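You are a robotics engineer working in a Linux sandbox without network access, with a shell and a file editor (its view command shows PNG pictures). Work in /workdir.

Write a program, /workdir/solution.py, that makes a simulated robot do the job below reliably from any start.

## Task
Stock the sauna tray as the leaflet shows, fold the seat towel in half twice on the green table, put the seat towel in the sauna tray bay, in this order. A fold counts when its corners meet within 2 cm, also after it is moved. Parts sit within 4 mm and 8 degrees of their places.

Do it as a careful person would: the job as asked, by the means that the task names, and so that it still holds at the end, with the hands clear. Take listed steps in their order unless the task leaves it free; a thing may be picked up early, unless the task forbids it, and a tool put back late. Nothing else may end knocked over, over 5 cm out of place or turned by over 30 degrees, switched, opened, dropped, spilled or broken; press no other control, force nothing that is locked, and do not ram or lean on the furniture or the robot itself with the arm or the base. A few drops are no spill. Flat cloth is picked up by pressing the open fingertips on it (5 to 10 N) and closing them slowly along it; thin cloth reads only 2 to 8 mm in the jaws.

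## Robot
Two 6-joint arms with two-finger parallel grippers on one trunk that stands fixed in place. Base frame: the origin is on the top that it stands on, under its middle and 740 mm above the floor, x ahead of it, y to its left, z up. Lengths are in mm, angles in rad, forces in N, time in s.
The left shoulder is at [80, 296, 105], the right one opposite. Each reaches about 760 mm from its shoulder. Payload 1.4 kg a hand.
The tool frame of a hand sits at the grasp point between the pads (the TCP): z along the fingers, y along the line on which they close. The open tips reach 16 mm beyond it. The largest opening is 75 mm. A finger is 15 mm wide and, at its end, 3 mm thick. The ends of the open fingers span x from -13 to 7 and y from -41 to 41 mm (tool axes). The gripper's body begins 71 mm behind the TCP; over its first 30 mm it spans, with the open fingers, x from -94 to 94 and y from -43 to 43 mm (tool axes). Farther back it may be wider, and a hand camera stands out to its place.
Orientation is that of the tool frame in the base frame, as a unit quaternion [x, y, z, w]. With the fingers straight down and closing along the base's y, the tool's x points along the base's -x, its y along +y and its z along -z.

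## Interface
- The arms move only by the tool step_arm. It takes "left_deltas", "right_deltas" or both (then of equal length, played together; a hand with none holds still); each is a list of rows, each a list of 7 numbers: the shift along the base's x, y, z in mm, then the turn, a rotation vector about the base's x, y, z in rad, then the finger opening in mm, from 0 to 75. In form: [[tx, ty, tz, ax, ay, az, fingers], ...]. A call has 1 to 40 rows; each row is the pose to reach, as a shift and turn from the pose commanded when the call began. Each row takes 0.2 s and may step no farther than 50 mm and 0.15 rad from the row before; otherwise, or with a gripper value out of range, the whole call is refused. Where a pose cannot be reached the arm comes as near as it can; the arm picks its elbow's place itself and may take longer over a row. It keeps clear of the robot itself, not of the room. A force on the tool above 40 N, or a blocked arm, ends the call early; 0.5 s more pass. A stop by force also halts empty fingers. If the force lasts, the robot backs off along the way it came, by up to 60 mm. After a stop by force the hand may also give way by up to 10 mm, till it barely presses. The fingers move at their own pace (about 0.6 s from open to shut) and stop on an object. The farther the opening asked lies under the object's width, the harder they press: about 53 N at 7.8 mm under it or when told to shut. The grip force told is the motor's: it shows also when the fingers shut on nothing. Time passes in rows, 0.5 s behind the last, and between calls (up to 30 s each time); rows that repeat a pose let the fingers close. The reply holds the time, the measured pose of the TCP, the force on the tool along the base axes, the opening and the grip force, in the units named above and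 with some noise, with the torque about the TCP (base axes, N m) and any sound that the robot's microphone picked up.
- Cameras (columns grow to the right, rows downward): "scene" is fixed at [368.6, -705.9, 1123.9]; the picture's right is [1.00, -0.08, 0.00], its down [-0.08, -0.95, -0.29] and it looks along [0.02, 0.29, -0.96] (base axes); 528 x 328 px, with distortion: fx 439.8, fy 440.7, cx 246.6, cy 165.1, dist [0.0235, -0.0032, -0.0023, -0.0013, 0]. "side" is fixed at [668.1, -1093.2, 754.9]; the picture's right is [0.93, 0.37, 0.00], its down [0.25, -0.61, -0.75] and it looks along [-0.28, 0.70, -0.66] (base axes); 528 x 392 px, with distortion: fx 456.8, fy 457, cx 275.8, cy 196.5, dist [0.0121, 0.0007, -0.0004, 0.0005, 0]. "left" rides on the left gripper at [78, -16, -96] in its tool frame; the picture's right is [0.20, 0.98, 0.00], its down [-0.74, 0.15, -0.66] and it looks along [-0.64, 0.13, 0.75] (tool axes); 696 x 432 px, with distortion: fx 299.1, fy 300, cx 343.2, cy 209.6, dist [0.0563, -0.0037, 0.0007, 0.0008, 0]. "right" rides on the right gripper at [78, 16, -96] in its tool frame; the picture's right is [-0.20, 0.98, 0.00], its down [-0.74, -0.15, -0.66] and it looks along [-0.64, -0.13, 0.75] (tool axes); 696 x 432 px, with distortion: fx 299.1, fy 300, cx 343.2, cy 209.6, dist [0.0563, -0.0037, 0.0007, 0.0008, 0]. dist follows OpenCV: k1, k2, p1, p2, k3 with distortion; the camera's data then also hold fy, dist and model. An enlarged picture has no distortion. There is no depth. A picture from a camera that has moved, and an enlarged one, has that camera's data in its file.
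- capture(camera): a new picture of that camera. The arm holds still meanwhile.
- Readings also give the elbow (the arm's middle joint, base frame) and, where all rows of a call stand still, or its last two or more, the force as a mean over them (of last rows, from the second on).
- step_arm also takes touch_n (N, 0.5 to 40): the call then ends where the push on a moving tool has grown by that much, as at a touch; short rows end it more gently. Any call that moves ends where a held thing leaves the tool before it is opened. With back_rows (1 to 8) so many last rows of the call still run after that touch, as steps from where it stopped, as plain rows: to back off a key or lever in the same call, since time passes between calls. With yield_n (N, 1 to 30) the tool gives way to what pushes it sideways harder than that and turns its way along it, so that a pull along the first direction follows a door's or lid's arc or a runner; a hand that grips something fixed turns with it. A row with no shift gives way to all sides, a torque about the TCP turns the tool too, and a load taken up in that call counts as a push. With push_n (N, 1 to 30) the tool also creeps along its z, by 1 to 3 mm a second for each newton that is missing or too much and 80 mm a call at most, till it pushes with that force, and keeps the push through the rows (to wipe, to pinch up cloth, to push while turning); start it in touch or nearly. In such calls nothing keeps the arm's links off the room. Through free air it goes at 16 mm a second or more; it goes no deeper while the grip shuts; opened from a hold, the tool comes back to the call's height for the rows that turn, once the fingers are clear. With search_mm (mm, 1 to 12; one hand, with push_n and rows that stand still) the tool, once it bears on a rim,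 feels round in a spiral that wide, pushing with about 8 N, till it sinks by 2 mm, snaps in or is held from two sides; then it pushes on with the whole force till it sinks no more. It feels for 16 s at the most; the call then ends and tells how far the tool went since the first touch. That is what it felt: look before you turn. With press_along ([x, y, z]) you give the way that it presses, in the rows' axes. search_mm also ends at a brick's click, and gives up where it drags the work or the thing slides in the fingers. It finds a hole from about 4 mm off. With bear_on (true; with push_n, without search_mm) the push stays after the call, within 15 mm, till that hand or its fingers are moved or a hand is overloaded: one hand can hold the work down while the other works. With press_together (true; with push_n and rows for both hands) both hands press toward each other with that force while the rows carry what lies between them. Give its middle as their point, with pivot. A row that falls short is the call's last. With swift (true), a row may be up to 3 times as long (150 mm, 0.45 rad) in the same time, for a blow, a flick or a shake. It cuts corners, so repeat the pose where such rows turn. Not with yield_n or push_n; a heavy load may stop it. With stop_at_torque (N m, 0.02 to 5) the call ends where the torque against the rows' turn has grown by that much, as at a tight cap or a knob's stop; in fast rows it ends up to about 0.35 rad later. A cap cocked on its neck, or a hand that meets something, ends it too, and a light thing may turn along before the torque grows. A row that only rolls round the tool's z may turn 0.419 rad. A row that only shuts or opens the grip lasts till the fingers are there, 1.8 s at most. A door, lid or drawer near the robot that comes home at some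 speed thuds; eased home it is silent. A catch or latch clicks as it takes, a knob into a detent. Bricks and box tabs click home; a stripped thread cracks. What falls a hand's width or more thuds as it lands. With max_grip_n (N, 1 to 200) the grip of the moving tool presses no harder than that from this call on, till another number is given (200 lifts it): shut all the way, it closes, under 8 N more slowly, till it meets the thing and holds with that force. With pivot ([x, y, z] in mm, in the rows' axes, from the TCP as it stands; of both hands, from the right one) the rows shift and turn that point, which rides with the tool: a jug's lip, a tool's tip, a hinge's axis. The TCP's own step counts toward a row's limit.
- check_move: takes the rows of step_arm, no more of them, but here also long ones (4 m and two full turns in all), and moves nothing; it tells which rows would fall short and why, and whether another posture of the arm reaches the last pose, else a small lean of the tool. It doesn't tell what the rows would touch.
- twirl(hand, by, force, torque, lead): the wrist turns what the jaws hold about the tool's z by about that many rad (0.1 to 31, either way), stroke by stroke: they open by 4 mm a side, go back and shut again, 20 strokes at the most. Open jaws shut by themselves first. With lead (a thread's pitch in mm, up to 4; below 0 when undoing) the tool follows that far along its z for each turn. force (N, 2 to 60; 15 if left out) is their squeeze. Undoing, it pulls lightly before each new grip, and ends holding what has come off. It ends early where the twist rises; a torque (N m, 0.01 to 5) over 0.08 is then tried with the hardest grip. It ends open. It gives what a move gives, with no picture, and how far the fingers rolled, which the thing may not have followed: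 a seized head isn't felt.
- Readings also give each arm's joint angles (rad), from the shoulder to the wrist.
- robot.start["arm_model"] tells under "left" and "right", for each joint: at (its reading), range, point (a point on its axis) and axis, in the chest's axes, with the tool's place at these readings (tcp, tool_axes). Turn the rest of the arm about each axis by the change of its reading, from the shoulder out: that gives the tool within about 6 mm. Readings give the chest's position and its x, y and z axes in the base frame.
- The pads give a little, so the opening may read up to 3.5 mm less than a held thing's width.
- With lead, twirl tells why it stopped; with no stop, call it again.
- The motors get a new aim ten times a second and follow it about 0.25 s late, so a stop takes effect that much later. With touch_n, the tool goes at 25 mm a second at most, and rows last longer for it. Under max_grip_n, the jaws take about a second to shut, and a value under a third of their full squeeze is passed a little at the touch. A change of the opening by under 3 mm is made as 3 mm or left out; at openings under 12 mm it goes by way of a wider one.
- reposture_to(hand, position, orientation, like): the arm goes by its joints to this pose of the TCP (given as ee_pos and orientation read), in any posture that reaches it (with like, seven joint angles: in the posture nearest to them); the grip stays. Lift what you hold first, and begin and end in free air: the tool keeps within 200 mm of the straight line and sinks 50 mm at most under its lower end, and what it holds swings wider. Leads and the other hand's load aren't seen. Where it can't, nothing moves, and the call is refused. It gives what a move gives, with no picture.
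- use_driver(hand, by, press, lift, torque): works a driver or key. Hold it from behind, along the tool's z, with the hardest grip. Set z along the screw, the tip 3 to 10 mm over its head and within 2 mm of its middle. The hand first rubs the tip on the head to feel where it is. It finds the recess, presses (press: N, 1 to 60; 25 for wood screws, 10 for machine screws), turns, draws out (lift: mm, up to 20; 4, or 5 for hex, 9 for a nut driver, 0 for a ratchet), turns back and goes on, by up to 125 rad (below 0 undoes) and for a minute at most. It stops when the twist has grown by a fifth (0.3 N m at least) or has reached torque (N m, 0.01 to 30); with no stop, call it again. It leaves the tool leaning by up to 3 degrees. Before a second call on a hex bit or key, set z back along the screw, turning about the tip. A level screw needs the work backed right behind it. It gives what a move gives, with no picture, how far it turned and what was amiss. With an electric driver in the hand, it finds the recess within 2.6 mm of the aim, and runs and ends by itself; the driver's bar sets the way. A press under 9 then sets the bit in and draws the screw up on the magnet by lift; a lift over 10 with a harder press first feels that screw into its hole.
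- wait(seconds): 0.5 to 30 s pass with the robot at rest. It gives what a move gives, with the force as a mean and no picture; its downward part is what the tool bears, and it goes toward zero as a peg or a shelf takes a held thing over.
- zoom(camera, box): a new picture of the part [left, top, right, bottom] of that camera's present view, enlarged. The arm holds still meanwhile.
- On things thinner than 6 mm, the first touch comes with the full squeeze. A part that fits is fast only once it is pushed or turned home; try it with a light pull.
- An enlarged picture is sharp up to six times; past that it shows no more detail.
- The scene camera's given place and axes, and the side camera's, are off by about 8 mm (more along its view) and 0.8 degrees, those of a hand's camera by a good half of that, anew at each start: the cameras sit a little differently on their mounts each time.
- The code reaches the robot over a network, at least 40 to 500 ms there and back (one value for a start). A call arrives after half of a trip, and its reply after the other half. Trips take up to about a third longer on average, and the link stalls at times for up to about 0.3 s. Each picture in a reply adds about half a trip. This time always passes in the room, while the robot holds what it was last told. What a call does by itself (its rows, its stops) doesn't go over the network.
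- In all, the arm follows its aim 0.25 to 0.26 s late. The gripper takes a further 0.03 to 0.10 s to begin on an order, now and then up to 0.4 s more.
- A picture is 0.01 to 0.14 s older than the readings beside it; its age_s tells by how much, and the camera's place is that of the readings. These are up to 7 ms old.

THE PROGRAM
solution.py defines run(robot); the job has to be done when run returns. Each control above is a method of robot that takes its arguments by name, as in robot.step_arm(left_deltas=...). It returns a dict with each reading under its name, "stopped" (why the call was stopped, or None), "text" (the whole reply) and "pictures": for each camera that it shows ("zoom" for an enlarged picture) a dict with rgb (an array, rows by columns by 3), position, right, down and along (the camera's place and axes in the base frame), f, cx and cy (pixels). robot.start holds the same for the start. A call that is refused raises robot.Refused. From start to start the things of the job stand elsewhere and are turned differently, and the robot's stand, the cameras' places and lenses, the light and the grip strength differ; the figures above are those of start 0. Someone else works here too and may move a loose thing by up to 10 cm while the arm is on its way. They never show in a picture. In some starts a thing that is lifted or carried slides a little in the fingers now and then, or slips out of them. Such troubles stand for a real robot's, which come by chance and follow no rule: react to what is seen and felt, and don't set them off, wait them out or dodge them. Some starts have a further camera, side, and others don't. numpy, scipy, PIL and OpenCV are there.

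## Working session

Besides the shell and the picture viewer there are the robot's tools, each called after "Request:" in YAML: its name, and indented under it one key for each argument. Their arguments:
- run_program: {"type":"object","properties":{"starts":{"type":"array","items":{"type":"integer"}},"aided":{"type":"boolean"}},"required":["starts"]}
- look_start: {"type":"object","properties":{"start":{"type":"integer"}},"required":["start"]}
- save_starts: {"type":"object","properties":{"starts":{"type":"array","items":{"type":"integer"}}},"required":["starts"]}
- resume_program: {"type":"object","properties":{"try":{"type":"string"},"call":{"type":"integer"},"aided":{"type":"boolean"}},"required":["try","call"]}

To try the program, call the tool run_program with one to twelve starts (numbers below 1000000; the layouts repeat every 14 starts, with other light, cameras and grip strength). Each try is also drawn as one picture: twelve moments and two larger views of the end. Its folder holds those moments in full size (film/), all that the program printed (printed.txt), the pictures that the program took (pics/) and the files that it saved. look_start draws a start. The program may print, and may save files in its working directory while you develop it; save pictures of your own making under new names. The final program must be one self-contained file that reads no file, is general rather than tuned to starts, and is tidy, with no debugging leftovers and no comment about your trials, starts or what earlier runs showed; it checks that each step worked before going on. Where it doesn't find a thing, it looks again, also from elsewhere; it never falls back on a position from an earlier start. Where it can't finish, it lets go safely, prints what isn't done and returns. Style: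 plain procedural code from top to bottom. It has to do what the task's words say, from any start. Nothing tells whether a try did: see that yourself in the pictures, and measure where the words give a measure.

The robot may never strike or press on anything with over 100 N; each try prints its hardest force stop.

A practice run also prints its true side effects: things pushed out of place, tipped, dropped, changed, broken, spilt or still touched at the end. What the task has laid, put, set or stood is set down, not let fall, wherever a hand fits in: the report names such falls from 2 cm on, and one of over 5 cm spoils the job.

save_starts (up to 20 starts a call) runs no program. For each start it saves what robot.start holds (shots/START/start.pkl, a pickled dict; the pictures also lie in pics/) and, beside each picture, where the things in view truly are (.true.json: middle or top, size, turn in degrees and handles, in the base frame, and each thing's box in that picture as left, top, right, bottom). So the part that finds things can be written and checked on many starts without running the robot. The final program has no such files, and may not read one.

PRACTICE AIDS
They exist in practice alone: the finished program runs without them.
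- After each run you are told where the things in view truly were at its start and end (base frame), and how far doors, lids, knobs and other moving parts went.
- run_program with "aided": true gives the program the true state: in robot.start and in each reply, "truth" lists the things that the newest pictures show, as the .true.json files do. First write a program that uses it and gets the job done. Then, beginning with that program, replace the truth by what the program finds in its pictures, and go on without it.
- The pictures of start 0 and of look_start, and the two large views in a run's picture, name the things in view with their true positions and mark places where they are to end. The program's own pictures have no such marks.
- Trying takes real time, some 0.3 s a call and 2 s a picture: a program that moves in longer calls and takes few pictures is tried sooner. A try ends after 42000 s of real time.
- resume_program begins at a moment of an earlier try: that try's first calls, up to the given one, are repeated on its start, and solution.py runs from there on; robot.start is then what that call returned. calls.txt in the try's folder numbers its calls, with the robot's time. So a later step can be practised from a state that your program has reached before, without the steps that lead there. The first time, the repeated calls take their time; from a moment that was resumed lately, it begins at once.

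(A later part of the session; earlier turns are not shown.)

View /workdir/tmp/m.png

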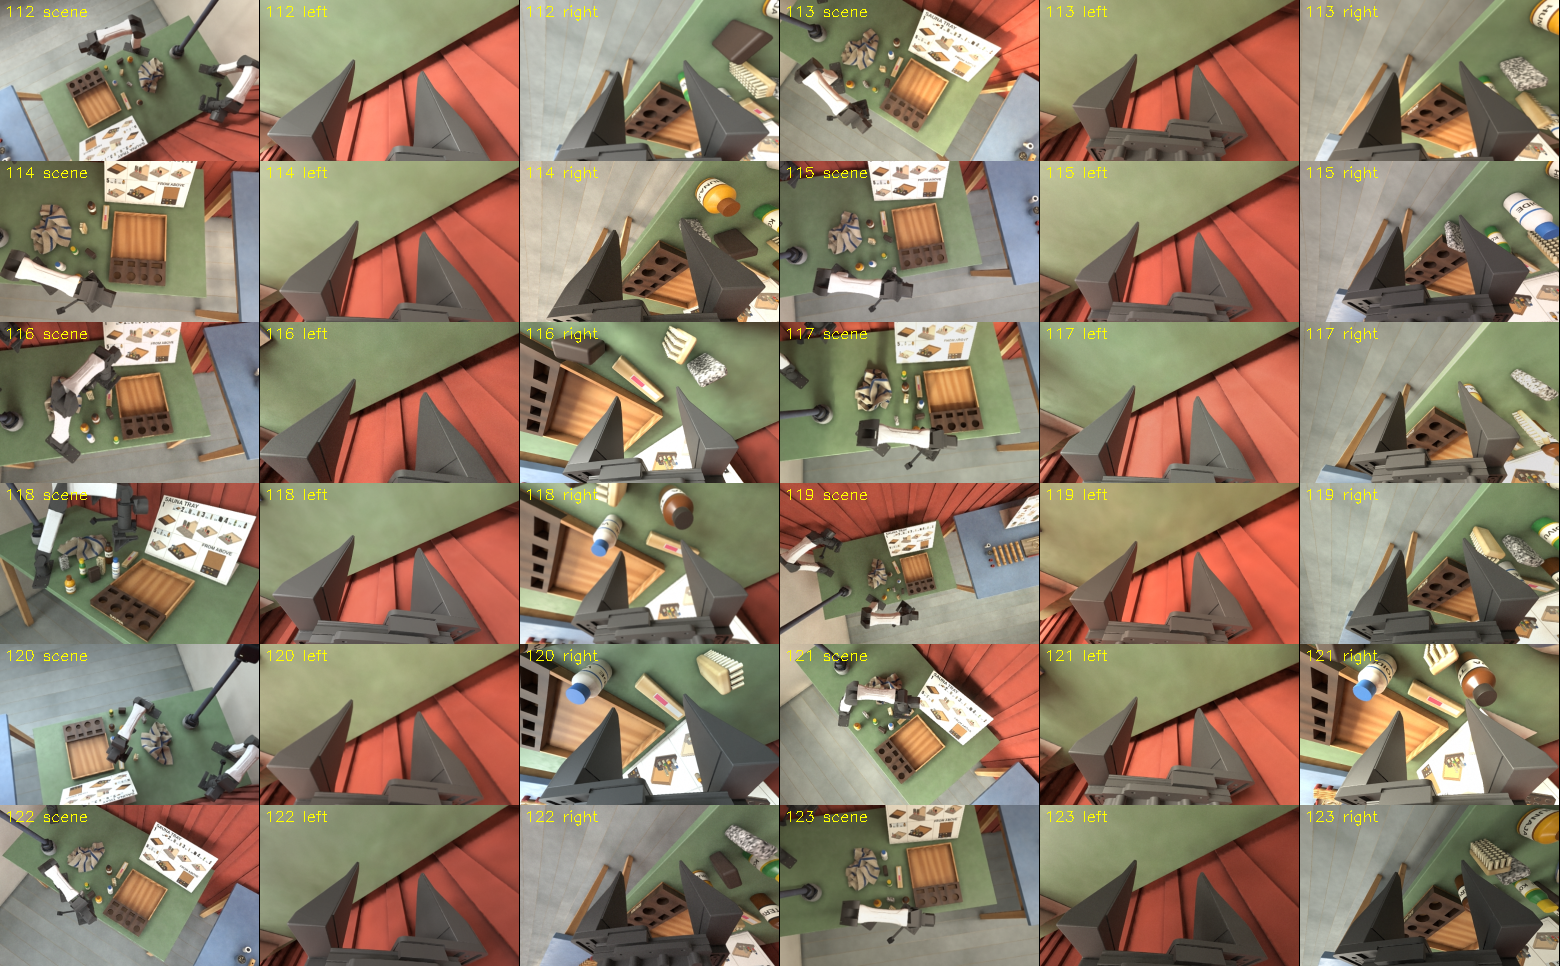

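```bash
cd /workdir && ls && wc -l dev/src/*.py && cat dev/src/10_geometry.py dev/src/15_body.py dev/src/20_things.py
```

```text
dev
pics
runs
shots
solution.py
start0
tmp
   126 dev/src/10_geometry.py
    28 dev/src/15_body.py
   137 dev/src/20_things.py
   209 dev/src/30_vision.py
   155 dev/src/40_arms.py
   160 dev/src/50_planning.py
   349 dev/src/60_survey.py
   171 dev/src/70_grasps.py
   353 dev/src/80_stocking.py
   285 dev/src/90_cloth.py
   113 dev/src/92_spreading.py
   143 dev/src/95_folding.py
    53 dev/src/99_run.py
  2282 total
"""Stock the sauna tray, fold the seat towel in half twice and lay it in the tray's bay.

Lengths are in mm, angles in rad. A pose is a 4 x 4 matrix; most helpers also take stacks of them.
"""
from contextlib import suppress
from types import SimpleNamespace

import cv2
import numpy as np
from numpy.linalg import inv, norm
from scipy.optimize import least_squares
from scipy.spatial.transform import Rotation


# ---------------------------------------------------------------- poses

def turn(axis, angle):
    """A rotation about x, y or z (axis 0, 1 or 2)."""
    angle = np.asarray(angle, float)
    i, j = (axis + 1) % 3, (axis + 2) % 3
    T = np.zeros(angle.shape + (4, 4))
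    T[..., axis, axis] = T[..., 3, 3] = 1
    T[..., i, i] = T[..., j, j] = np.cos(angle)
    T[..., j, i] = np.sin(angle)
    T[..., i, j] = -np.sin(angle)
    return T


def shift(x, y, z):
    point = np.stack(np.broadcast_arrays(x, y, z), -1)
    T = np.tile(np.eye(4), point.shape[:-1] + (1, 1))
    T[..., :3, 3] = point
    return T


def to_pose(vector):
    """The pose for a shift and a rotation vector."""
    vector = np.asarray(vector, float)
    T = shift(vector[..., 0], vector[..., 1], vector[..., 2])
    T[..., :3, :3] = Rotation.from_rotvec(vector[..., 3:].reshape(-1, 3)).as_matrix().reshape(T[..., :3, :3].shape)
    return T


def to_vector(T):
    rotation = Rotation.from_matrix(T[..., :3, :3].reshape(-1, 3, 3)).as_rotvec()
    return np.concatenate([T[..., :3, 3], rotation.reshape(T.shape[:-2] + (3,))], -1)


def apply(T, points):
    return points @ np.swapaxes(T[..., :3, :3], -1, -2) + T[..., None, :3, 3]


def unit(vector):
    return vector / np.maximum(norm(vector, axis=-1, keepdims=True), 1e-9)


def heading(vector):
    return np.arctan2(vector[..., 1], vector[..., 0])


def grid(*axes):
    """Every combination of the given values, one in a row."""
    return np.stack(np.meshgrid(*axes, indexing="ij"), -1).reshape(-1, len(axes)).astype(float)


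def blend(start, end, steps):
    """Poses on the straight line from start to end, both included."""
    share = np.linspace(0, 1, steps + 1)[:, None]
    poses = to_pose(share * to_vector(inv(start) @ end))
    return start @ poses


# ---------------------------------------------------------------- the arms

SIDE = {"left": -1.0, "right": 1.0}
OTHER = {"left": "right", "right": "left"}
JOINT_LOW = np.array([-2.583, -1.536, 0.5, -1.536, 0.1, -2.059])
JOINT_HIGH = np.array([3.019, 2.059, 3.054, 1.536, 3.04, 2.059])
UPPER_ARM, FOREARM, WRIST_DROP, TOOL_OFFSET = 264.0, (245.0, 60.0), 74.0, (44.0, 166.3)
DOWN = turn(1, np.pi)


def arm_foot(hand):
    return np.array([60.0, -300.0 * SIDE[hand], 105.0])


def links(hand, q):
    """The poses of upper arm, forearm, wrist and tool for the joint angles q."""
    side = SIDE[hand]
    upper = shift(*arm_foot(hand)) @ turn(2, side * q[..., 0]) @ shift(20, 0, 0) @ turn(1, q[..., 1])
    fore = upper @ shift(0, 0, UPPER_ARM) @ turn(1, q[..., 2] - np.pi / 2)
    wrist = fore @ shift(FOREARM[0], 0, FOREARM[1]) @ turn(1, q[..., 3] - np.pi / 2)
    tool = wrist @ shift(0, 0, -WRIST_DROP) @ turn(0, side * (np.pi / 2 - q[..., 4])) @ turn(2, -side * q[..., 5])
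    return upper, fore, wrist, tool @ shift(-TOOL_OFFSET[0], 0, -TOOL_OFFSET[1]) @ DOWN


def inverse_kinematics(hand, T):
    """The elbow-up joint angles for a tool pose; NaN where it is out of reach."""
    side = SIDE[hand]
    wrist = T[..., :3, :] @ np.array([-TOOL_OFFSET[0], 0, -TOOL_OFFSET[1], 1]) - arm_foot(hand)
    yaw = heading(wrist)
    M = turn(2, -yaw) @ T @ DOWN
    pitch = np.arctan2(M[..., 0, 2], M[..., 2, 2])
    sway = np.arcsin(np.clip(M[..., 1, 2], -1, 1))
    roll = np.arctan2(M[..., 1, 0], M[..., 1, 1])
    out = norm(wrist[..., :2], axis=-1) - 20 + WRIST_DROP * np.sin(pitch)
    up = wrist[..., 2] + WRIST_DROP * np.cos(pitch)
    fore = norm(FOREARM)
    cosine = (out ** 2 + up ** 2 - UPPER_ARM ** 2 - fore ** 2) / (2 * UPPER_ARM * fore)
    bend = np.arccos(np.where(abs(cosine) < 1, cosine, np.nan))
    shoulder = np.arctan2(out, up) - np.arctan2(fore * np.sin(bend), UPPER_ARM + fore * np.cos(bend))
    elbow = bend + np.arctan2(FOREARM[1], FOREARM[0])
    return np.stack([side * yaw, shoulder, elbow, pitch - shoulder - elbow + np.pi,
                     np.pi / 2 + side * sway, -side * roll], -1)


def joint_room(q, count=6):
    """How far the first so many joints stay from their limits."""
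    return np.nan_to_num(np.minimum(q - JOINT_LOW, JOINT_HIGH - q)[..., :count].min(-1), nan=-1.0)


def tool_at(point, yaw, tilt, roll=0.0):
    """Fingers down at a point, tipped forward by tilt towards the heading yaw, then rolled."""
    point = np.asarray(point, float)
    place = shift(point[..., 0], point[..., 1], point[..., 2])
    return place @ turn(2, yaw) @ turn(1, -np.asarray(tilt)) @ turn(2, roll) @ DOWN


def spheres(start, end, count):
    """Rows of centre and radius along a line."""
    return np.linspace(start, end, count, dtype=float)


def moved(T, balls):
    centres = apply(T, balls[:, :3])
    return np.concatenate([centres, np.broadcast_to(balls[:, 3:], centres.shape[:-1] + (1,))], -1)


def hand_spheres(hand, opening):
    """The convex pieces of a hand in its tool frame, each as rows of centre and radius."""
    slices = [(14, -8, 2, 3), (4, -16, 3, 3), (-8, -27, 5, 4), (-22, -39, 7, 4), (-38, -56, 10, 4), (-55, -82, 13, 4)]
    finger = [spheres((7 - r, opening / 2 + r, z, r), (back + r, opening / 2 + r, z, r), n) for z, back, r, n in slices]
    fingers = [np.vstack(rows) * [1, side, 1, 1] for side in (-1, 1) for rows in (finger[:4], finger[3:])]
    rail = np.c_[grid(np.linspace(-82, -7, 4), np.linspace(-31, 31, 4), [-82]), np.full(16, 15)]
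    motor = np.vstack([spheres((-44, 0, -112, 32), (-44, 0, -170, 38), 4), spheres((-80, -14, -108, 17), (-80, 14, -108, 17), 2)])
    camera = np.array([[86, 17 * SIDE[hand], -110, 20.0]])
    return fingers + [rail, motor, camera, spheres((-10, 0, -125, 8), (75, 14 * SIDE[hand], -122, 8), 7)]


# Upper arm, forearm and wrist in their own frames, and the foot that they stand on.
LINK_SPHERES = [np.vstack([[0, 0, 0, 54], np.c_[grid([0], [-14, 14], np.linspace(38, UPPER_ARM, 7)), np.full(14, 33)]]),
                np.vstack([spheres((0, 0, 0, 45), (60, 0, 60, 42), 3), spheres((100, 0, 60, 38), (245, 0, 60, 40), 5)]),
                np.vstack([spheres((0, 0, 0, 40), (65, 0, -WRIST_DROP, 40), 4), [[25, 0, -WRIST_DROP, 38]]])]
FOOT_SPHERES = spheres((0, 0, -75, 55), (0, 0, 0, 55), 3)


# ---------------------------------------------------------------- the things

# Colours relative to the table's green: log(red / green), log(blue / green), log(brightness).
COLOURS = {
    "table": (0.0, 0.0, 0.0),
    "brown glass": (0.5, -0.14, -0.5),
    "black": (0.27, 0.17, -0.65),
    "white": (0.14, 0.23, 0.6),
    "label": (0.17, 0.13, 0.45),
    "blue": (-0.29, 0.67, 0.1),
    "green": (-0.31, -0.33, -0.2),
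    "yellow": (0.32, -0.84, 0.17),
    "orange": (0.5, -0.74, -0.16),
    "brown cap": (0.59, -0.23, -0.25),
    "soap": (0.32, 0.09, -0.72),
    "wood": (0.26, -0.04, 0.48),
    "bristle": (0.2, 0.03, 0.22),
    "pink": (0.82, 0.42, 0.33),
    "stone": (0.16, 0.19, 0.14),
    "insert": (0.35, 0.1, -0.38),
    "tray": (0.49, -0.16, 0.05),
    "paper": (0.15, 0.22, 0.7),
    "wall": (0.82, 0.09, -0.3),
}
ROUGH = {"stone": True, "bristle": True, "wood": False}
GREY = np.array([0.15, 0.22], np.float32)
COLOUR_INDEX = {name: i for i, name in enumerate(COLOURS)}


def rounded_box(size, radius):
    """Vertices of an upright box with rounded edges."""
    size = np.array(size, float)
    directions = unit(grid([0, 0.5, 1], [0, 0.5, 1], [0, 0.5, 1])[1:])
    corner = size / 2 - radius + radius * directions
    return np.vstack([corner * sign for sign in grid([-1, 1], [-1, 1], [-1, 1])]) + [0, 0, size[2] / 2]


def rings(profile, count=48):
    """Vertices of a solid of revolution, from its (radius, height) pairs."""
    angle = np.arange(count) * 2 * np.pi / count
    return np.vstack([np.c_[r * np.cos(angle), r * np.sin(angle), np.full(count, z)] for r, z in profile])


def box_skin(size, paint, step):
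    """Rows of point, normal, area and colour that cover an upright box."""
    rows = []
    for axis in range(3):
        counts = [1 if i == axis else max(2, round(size[i] / step)) for i in range(3)]
        face = grid(*[(np.arange(n) + 0.5) / n - 0.5 for n in counts]) * size + [0, 0, size[2] / 2]
        area = np.prod(size) / size[axis] / len(face)
        for normal in (np.eye(3)[axis], -np.eye(3)[axis]):
            rows += [[*p, *normal, area, COLOUR_INDEX[paint(*p)]] for p in face + normal * size[axis] / 2]
    return np.array(rows)


def box_thing(size, radius, paint, step, **more):
    return SimpleNamespace(size=np.array(size, float), round=False, pieces=[rounded_box(size, radius)], edges=None,
                           skin=box_skin(size, paint, step), **more)


def box_part(size, radius, paint, pocket, turns):
    """A box-shaped part; turns are the headings in its pocket that look the same."""
    return box_thing(size, radius, paint, 7, pocket=pocket, turns=np.array(turns))


def bottle_part(width, height, body, cap, pocket):
    r, neck, shoulder, label = width / 2, height - 16.0, height - 28.0, (height - 72.0, height - 42.0)
    bands = [(0, 0, r, 0, body), (r, 0, r, label[0], body), (r, label[0], r, label[1], "label"),
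             (r, label[1], r, shoulder, body), (r, shoulder, 10, neck, body),
             (10, neck, 10, height, cap), (10, height, 0, height, cap)]
    rows = []
    for r0, z0, r1, z1, colour in bands:
        length = np.hypot(r1 - r0, z1 - z0)
        count = int(np.ceil(length / 10))
        for share, angle in grid((np.arange(count) + 0.5) / count, np.arange(10) * np.pi / 5):
            radius, out = r0 + share * (r1 - r0), np.array([np.cos(angle), np.sin(angle)])
            rows.append([*radius * out, z0 + share * (z1 - z0), *out * (z1 - z0) / length, (r0 - r1) / length,
                         radius * np.pi / 5 * length / count, COLOUR_INDEX[colour]])
    pieces = [rings([(r - 1, 0), (r, 1), (r, shoulder), (10, neck)]), rings([(10, neck), (10, height)])]
    return SimpleNamespace(size=np.array([width, width, height], float), round=True, pieces=pieces, edges=None,
                           skin=np.array(rows), pocket=pocket, turns=np.arange(24) * np.pi / 12)


def timer_paint(x, y, z):
    if y > -8.9 or abs(x) > 5 or not 42 < z < 123:
        return "wood"
    return "pink" if z < 77 else "white"


# The parts in the order of the leaflet's steps, each with its pocket in the tray's frame.
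PARTS = {
    "pumice stone": box_part((42, 20, 75), 5, lambda x, y, z: "stone", (-95.6, -87), (0, np.pi)),
    "nail brush": box_part((34, 24, 85), 2, lambda x, y, z: "wood" if y > 0 else "bristle", (-32.3, -87), (0,)),
    "soap": box_part((50, 24, 70), 4, lambda x, y, z: "soap", (92.3, -87), (0, np.pi)),
    "sand timer": box_part((30, 18, 130), 2, timer_paint, (26, -87), (0,)),
    "tar bottle": bottle_part(38, 113, "brown glass", "black", (98.5, -147)),
    "birch bottle": bottle_part(29, 98, "green", "yellow", (33, -147)),
    "honey bottle": bottle_part(41, 80, "orange", "brown cap", (-30.3, -147)),
    "lotion bottle": bottle_part(34, 103, "white", "blue", (-96.5, -147)),
}
PARTS["nail brush"].pieces = [rounded_box((34, 12, 85), 3) + [0, 6, 0], rounded_box((29.5, 12, 81), 1) + [0, -6, 2]]

# The tray's frame: origin under its middle, y from the pockets towards the bay.
TRAY_SIZE, TRAY_FLOOR, BAY_SIZE, BAY_MIDDLE = (270.0, 360.0, 30.0), 5.0, (256.0, 235.0), (0.0, 55.5)


def edge_line(start, end, step):
    """Rows of point and direction along a straight edge."""
    start, end = np.array(start, float), np.array(end, float)
    count = max(2, int(norm(end - start) / step))
    share = (np.arange(count)[:, None] + 0.5) / count
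    return np.c_[start + share * (end - start), np.tile(unit(end - start), (count, 1))]


def edge_rectangle(x, y, z, width, depth, step):
    corners = np.array([[-1, -1, 0], [1, -1, 0], [1, 1, 0], [-1, 1, 0]]) * [width / 2, depth / 2, 0] + [x, y, z]
    return np.vstack([edge_line(corners[i - 1], corners[i], step) for i in range(4)])


def tray_edges():
    """The tray's rim and the mouths of its pockets, which are 2 mm wider than their parts."""
    width, depth, top = TRAY_SIZE
    rows = [edge_rectangle(0, 0, top, width, depth, 8), edge_rectangle(*BAY_MIDDLE, top, *BAY_SIZE, 8)]
    for part in PARTS.values():
        if part.round:
            mouth = rings([(part.size[0] / 2 + 1, 0)], 28)
            rows.append(np.c_[mouth + [*part.pocket, top], np.cross([0, 0, 1], unit(mouth))])
        else:
            rows.append(edge_rectangle(*part.pocket, top, *part.size[:2] + 2, 4))
    return np.vstack(rows)


TRAY = box_thing(TRAY_SIZE, 0, lambda x, y, z: "insert" if y < -62 else "tray", 25)
TRAY.edges = tray_edges()
LEAFLET, LEAFLET_LEAN = box_thing((420, 2, 297), 0, lambda x, y, z: "paper", 35), -0.47
```

```bash
cd /workdir && cat dev/src/30_vision.py
```

```text
# ---------------------------------------------------------------- pictures

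def make_view(picture):
    """A picture without distortion, with its lens, its given pose and its colours relative to the table's."""
    lens = np.array([[picture["f"], 0, picture["cx"]], [0, picture.get("fy", picture["f"]), picture["cy"]], [0, 0, 1]])
    rgb, hidden = picture["rgb"].astype(np.float32), np.zeros(picture["rgb"].shape[:2], np.uint8)
    if "dist" in picture:
        maps = cv2.initUndistortRectifyMap(lens, np.array(picture["dist"], float), None, lens, hidden.shape[::-1], cv2.CV_32FC1)
        rgb = cv2.remap(rgb, *maps, cv2.INTER_LINEAR, borderMode=cv2.BORDER_REPLICATE)
        hidden = cv2.remap(hidden, *maps, cv2.INTER_NEAREST, borderValue=1)
    rgb = cv2.GaussianBlur(rgb, (0, 0), 0.7)
    pose = shift(*picture["position"])
    pose[:3, :3] = Rotation.from_matrix(np.array([picture["right"], picture["down"], picture["along"]]).T).as_matrix()
    log = np.log(rgb + 8)
    colour = np.dstack([log[..., 0] - log[..., 1], log[..., 2] - log[..., 1], log.mean(2)])
    green = (colour[..., 0] < -0.06) & (colour[..., 1] < -0.12) & (colour[..., 2] > 3.6)
    colour -= np.median(colour[green], 0) if green.mean() > 0.01 else np.array([-0.2, -0.3, 4.8], np.float32)
    return SimpleNamespace(rgb=rgb, lens=lens, pose=pose, colour=colour, size=np.array(rgb.shape[1::-1]),
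                           hidden=hidden, floor=-np.inf, likeness={}, scale=lens[0, 0] / (abs(pose[2, 3]) + 100))


def to_pixels(view, points):
    """Pixels of points that are given in the camera's frame."""
    return points[..., :2] / np.maximum(points[..., 2:], 1) * view.lens.diagonal()[:2] + view.lens[:2, 2]


def project(view, points):
    return to_pixels(view, apply(inv(view.pose), np.asarray(points, float)))


def unproject(view, pixels, height):
    """Where the pixels' rays meet a level plane."""
    flat = (np.asarray(pixels, float) - view.lens[:2, 2]) / view.lens.diagonal()[:2]
    rays = np.concatenate([flat, np.ones_like(flat[..., :1])], -1) @ view.pose[:3, :3].T
    return view.pose[:3, 3] + rays * (height - view.pose[2, 3]) / np.minimum(rays[..., 2:], -1e-3)


def sample(image, pixels, outside=0):
    if not pixels.size:
        return np.zeros(pixels.shape[:-1] + image.shape[2:])
    rows = pixels.reshape(-1, pixels.shape[-2], 2).astype(np.float32)
    values = [cv2.remap(image, block, None, cv2.INTER_LINEAR, borderValue=(outside,) * 4)
              for block in np.split(rows, range(30000, len(rows), 30000))]
    return np.concatenate(values).reshape(pixels.shape[:-1] + image.shape[2:])


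def hide(view, points):
    """Mark the picture as covered by the convex body with these vertices."""
    local = apply(inv(view.pose), points)
    if (local[:, 2] > 5).sum() > 2:
        hull = cv2.convexHull(np.clip(to_pixels(view, local[local[:, 2] > 5]), -9000, 9000).astype(np.int32))
        cv2.fillConvexPoly(view.hidden, hull, 1)
        cv2.polylines(view.hidden, [hull], True, 1, 3)


def in_sight(view, pixels):
    return sample(view.hidden.astype(np.float32), pixels, 1) < 0.01


def roughness(view):
    """From 0 to 1, how speckled or ribbed the picture is within a few millimetres of each pixel."""
    light = np.uint8(np.clip(128 + 60 * view.colour[..., 2], 0, 255))
    size = 2 * int(min(4.5 * view.scale, 12)) + 1
    ripple = cv2.medianBlur(cv2.absdiff(light, cv2.medianBlur(light, size)), size)
    return np.clip((ripple.astype(np.float32) - 1) / 3, 0, 1)


def likeness(view, name):
    """From 0 to 1, how much each pixel looks like the named colour in any light or shade."""
    if name not in view.likeness:
        target = np.array(COLOURS[name], np.float32)
        spread = 0.07 + 0.22 * norm(target[:2] - GREY)
        off = (view.colour - target) / np.float32([spread, spread, 0.5])
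        off[..., 2] *= np.where((off[..., 2] < 0) & (target[2] > 0.2), 0.7, 1)
        if norm(target[:2] - GREY) < 0.2:
            off[..., 0] *= np.where(off[..., 0] > 0, 0.5, 1)
        view.likeness[name] = 1 / (1 + ((off ** 2).sum(2) / 3) ** 2)
        if target[2] > 0.4:
            view.likeness[name] = np.maximum(view.likeness[name], np.float32(0.7) * (view.rgb[..., :2].min(2) > 246))
        if name in ROUGH and view.scale > 0.9:
            view.likeness[name] *= 1 - 0.6 * abs(roughness(view) - ROUGH[name])
    return view.likeness[name]


def colour_scores(view, thing, poses, thinning=1):
    """For each pose, how well the thing's colours are found inside its outline and not round it."""
    if not 0 < len(poses) <= 3000:
        blocks = [colour_scores(view, thing, poses[i:i + 3000], thinning) for i in range(0, len(poses), 3000)]
        return np.concatenate([np.zeros(0), *blocks])
    skin = thing.skin[np.random.default_rng(0).permutation(len(thing.skin))[::thinning]]
    colours = skin[:, 7].astype(int)
    maps = {i: likeness(view, list(COLOURS)[i]) for i in set(colours)}
    local = inv(view.pose) @ poses
    points = apply(local, skin[:, :3])
    pixels = to_pixels(view, points)
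    normals = skin[:, 3:6] @ np.swapaxes(local[:, :3, :3], 1, 2)
    facing = np.maximum(-(normals * unit(points)).sum(-1), 0) * skin[:, 6]
    seen = facing * in_sight(view, pixels)
    areas = np.array([(0.4 * facing + 0.6 * seen)[:, colours == i].sum(1) + 1 for i in maps])
    matches = np.array([(sample(maps[i], pixels[:, colours == i]) * seen[:, colours == i]).sum(1) for i in maps])
    inside = (matches / areas ** 0.6).sum(0) / (areas ** 0.4).sum(0)

    outward = rings([(1, 0)], 12)[:, :2]
    extreme = np.take_along_axis(pixels, (pixels @ outward.T).argmax(1)[..., None], 1)
    margin = np.sqrt(thinning ** 0.5 * skin[:, 6].mean()) * view.lens[0, 0] / np.maximum(points[:, :1, 2:], 20)
    ring = extreme + margin * outward
    ring = np.hstack([ring + share * (np.roll(ring, 1, 1) - ring) for share in (0, 0.25, 0.5, 0.75)])
    same = np.max(list(maps.values()), 0) * (1 - view.hidden)
    return inside - 0.6 * sample(same, ring, 0.2).mean(1)


def outline(view, thing, pose):
    """Rows of point and direction, in the thing's frame, along the edges that it shows in the view."""
    if thing.edges is not None:
        return thing.edges
    local = inv(view.pose) @ pose
    flat = [to_pixels(view, apply(local, piece)).astype(np.float32) for piece in thing.pieces]
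    hulls = [cv2.convexHull(pixels, returnPoints=False)[:, 0] for pixels in flat]
    rows = []
    for i, piece in enumerate(thing.pieces):
        loop = piece[np.r_[hulls[i], hulls[i][0]]]
        along = np.r_[0, np.cumsum(norm(np.diff(to_pixels(view, apply(local, loop)), axis=0), axis=1))]
        at = np.linspace(0, along[-1], 120 if i == 0 else 40, endpoint=False)
        points = np.stack([np.interp(at, along, axis) for axis in loop.T], 1)
        directions = unit(np.diff(loop, axis=0))[np.searchsorted(along, at, "right") - 1]
        others = [flat[j][hulls[j]] for j in range(len(flat)) if j != i]
        free = [all(cv2.pointPolygonTest(other, (float(u), float(v)), True) < -1 for other in others)
                for u, v in to_pixels(view, apply(local, points))]
        rows.append(np.c_[points, directions][free])
    rows = np.vstack(rows)
    return rows[apply(pose, rows[:, :3])[:, 2] > view.floor]


def edge_pixels(view, edges, pose):
    """The edges' pixels and their unit directions along and across."""
    pixels = project(view, apply(pose, edges[:, :3]))
    along = unit(project(view, apply(pose, edges[:, :3] + 0.1 * edges[:, 3:])) - pixels)
    return pixels, along, along[:, ::-1] * [1, -1]


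def edge_scores(view, edges, poses, blur):
    """For poses close to the first, how well their edges fall on the picture's."""
    image = cv2.GaussianBlur(np.log(view.rgb + 12), (0, 0), blur)
    gx, gy = blur * cv2.Sobel(image, -1, 1, 0), blur * cv2.Sobel(image, -1, 0, 1)
    xx, xy, yy = (gx * gx).sum(2), (gx * gy).sum(2), (gy * gy).sum(2)
    field = np.dstack([xx - yy, 2 * xy]) * ((1 - view.hidden) / (xx + yy + 0.3))[..., None]
    angle = 2 * heading(edge_pixels(view, edges, poses[0])[2])
    found = sample(field, project(view, apply(poses, edges[:, :3])))
    return (found[..., 0] @ np.cos(angle) + found[..., 1] @ np.sin(angle)) / len(edges)


def fit_edges(view, thing, pose, expected, doubt, reach):
    """Move a pose till the thing's edges lie on the picture's, searching about reach pixels across them.

    Gives the pose, the information that the picture holds about it, and the share of the edges
    in sight that was found.
    """
    length = 2 if thing.edges is not None else np.clip(3 * view.scale, 2, 7)
    for width in np.geomspace(reach, 1, 10):
        edges = outline(view, thing, pose)
        pixels, along, across = edge_pixels(view, edges, pose)
        steps = np.arange(-2.5 * width - 1.5, 2.5 * width + 1.6, 0.5)
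        lines = pixels[:, None] + across[:, None] * steps[:, None]
        profile = np.mean([sample(view.rgb, lines + k * along[:, None]) for k in np.linspace(-length, length, 7)], 0)
        change, grey = profile[:, 2:] - profile[:, :-2], unit(profile[:, 1:-1] + 8)
        lighter = (change * grey).sum(2, keepdims=True)
        slope = np.hypot(lighter[..., 0], 2 * norm(change - lighter * grey, axis=2)) / np.sqrt(profile.mean((1, 2)) + 10)[:, None]
        before, middle, after = slope[:, :-2], slope[:, 1:-1], slope[:, 2:]
        peaks = (middle >= before) * (middle >= after) * np.sqrt(middle) * np.exp(-0.5 * (steps[2:-2] / width) ** 2)
        best = np.arange(len(edges)), peaks.argmax(1)
        bend = np.minimum(before[best] - 2 * middle[best] + after[best], -1e-6)
        offset = steps[2:-2][best[1]] + np.clip(0.25 * (before[best] - after[best]) / bend, -0.5, 0.5)
        seen = in_sight(view, lines[:, [0, -1]]).all(1)
        weight = seen * (peaks[best] > 0) * np.minimum(middle[best] / 0.7, 1) ** 2 / (1 + (1.5 * offset / width) ** 2)
        nudged = project(view, apply(pose @ to_pose(np.eye(6) * 1e-4), edges[:, :3]))
        jacobian = ((nudged - pixels) * across).sum(-1).T / 1e-4
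        trust = (1 if thing.edges is not None else 0.25 / (1 + (0.5 * view.scale) ** 2)) / width
        information = trust * jacobian.T @ (jacobian * weight[:, None])
        pull = trust * jacobian.T @ (weight * offset) - inv(doubt) @ to_vector(inv(expected) @ pose)
        pose = pose @ to_pose(np.linalg.solve(information + inv(doubt), pull))
    return pose, information, weight.sum() / max(seen.sum(), 20)


def doubt_about(pose, centre, shifts, turns):
    """The covariance, in the pose's frame, of shifts along and turns about the axes of the pose centre."""
    spread = np.r_[np.broadcast_to(shifts, 3), np.broadcast_to(turns, 3)]
    moves = to_vector(inv(pose) @ centre @ to_pose(np.diag(spread) * 1e-3) @ inv(centre) @ pose) * 1e3
    return moves.T @ moves


DRAWS = np.vstack([np.zeros(6), np.random.default_rng(0).normal(size=(399, 6))])


def locate(view, thing, expected, doubt):
    """Find a thing near its expected pose; doubt is that pose's covariance in its own frame."""
    pose, spread = expected, np.linalg.cholesky(doubt + 1e-10 * np.eye(6))
    for scale in (1.4, 0.7, 0.35, 0.2):
        poses = pose @ to_pose(scale * np.roll(DRAWS, int(scale * 10), 1) @ spread.T)
        cost = (to_vector(inv(expected) @ poses) @ inv(spread).T) ** 2
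        pose = poses[(colour_scores(view, thing, poses) - 0.004 * cost.sum(1)).argmax()]
    if thing.edges is not None:
        for scale, blur in ((0.3, 4), (0.15, 3), (0.07, 2)):
            poses = pose @ to_pose(scale * np.vstack([np.roll(DRAWS, k, 1) for k in range(3)]) @ spread.T)
            pose = poses[edge_scores(view, thing.edges, poses, blur).argmax()]
    pose, information, share = fit_edges(view, thing, pose, expected, doubt + 1e-10 * np.eye(6), 4)
    return SimpleNamespace(pose=pose, information=information, share=share,
                           colour=colour_scores(view, thing, pose[None])[0])
```

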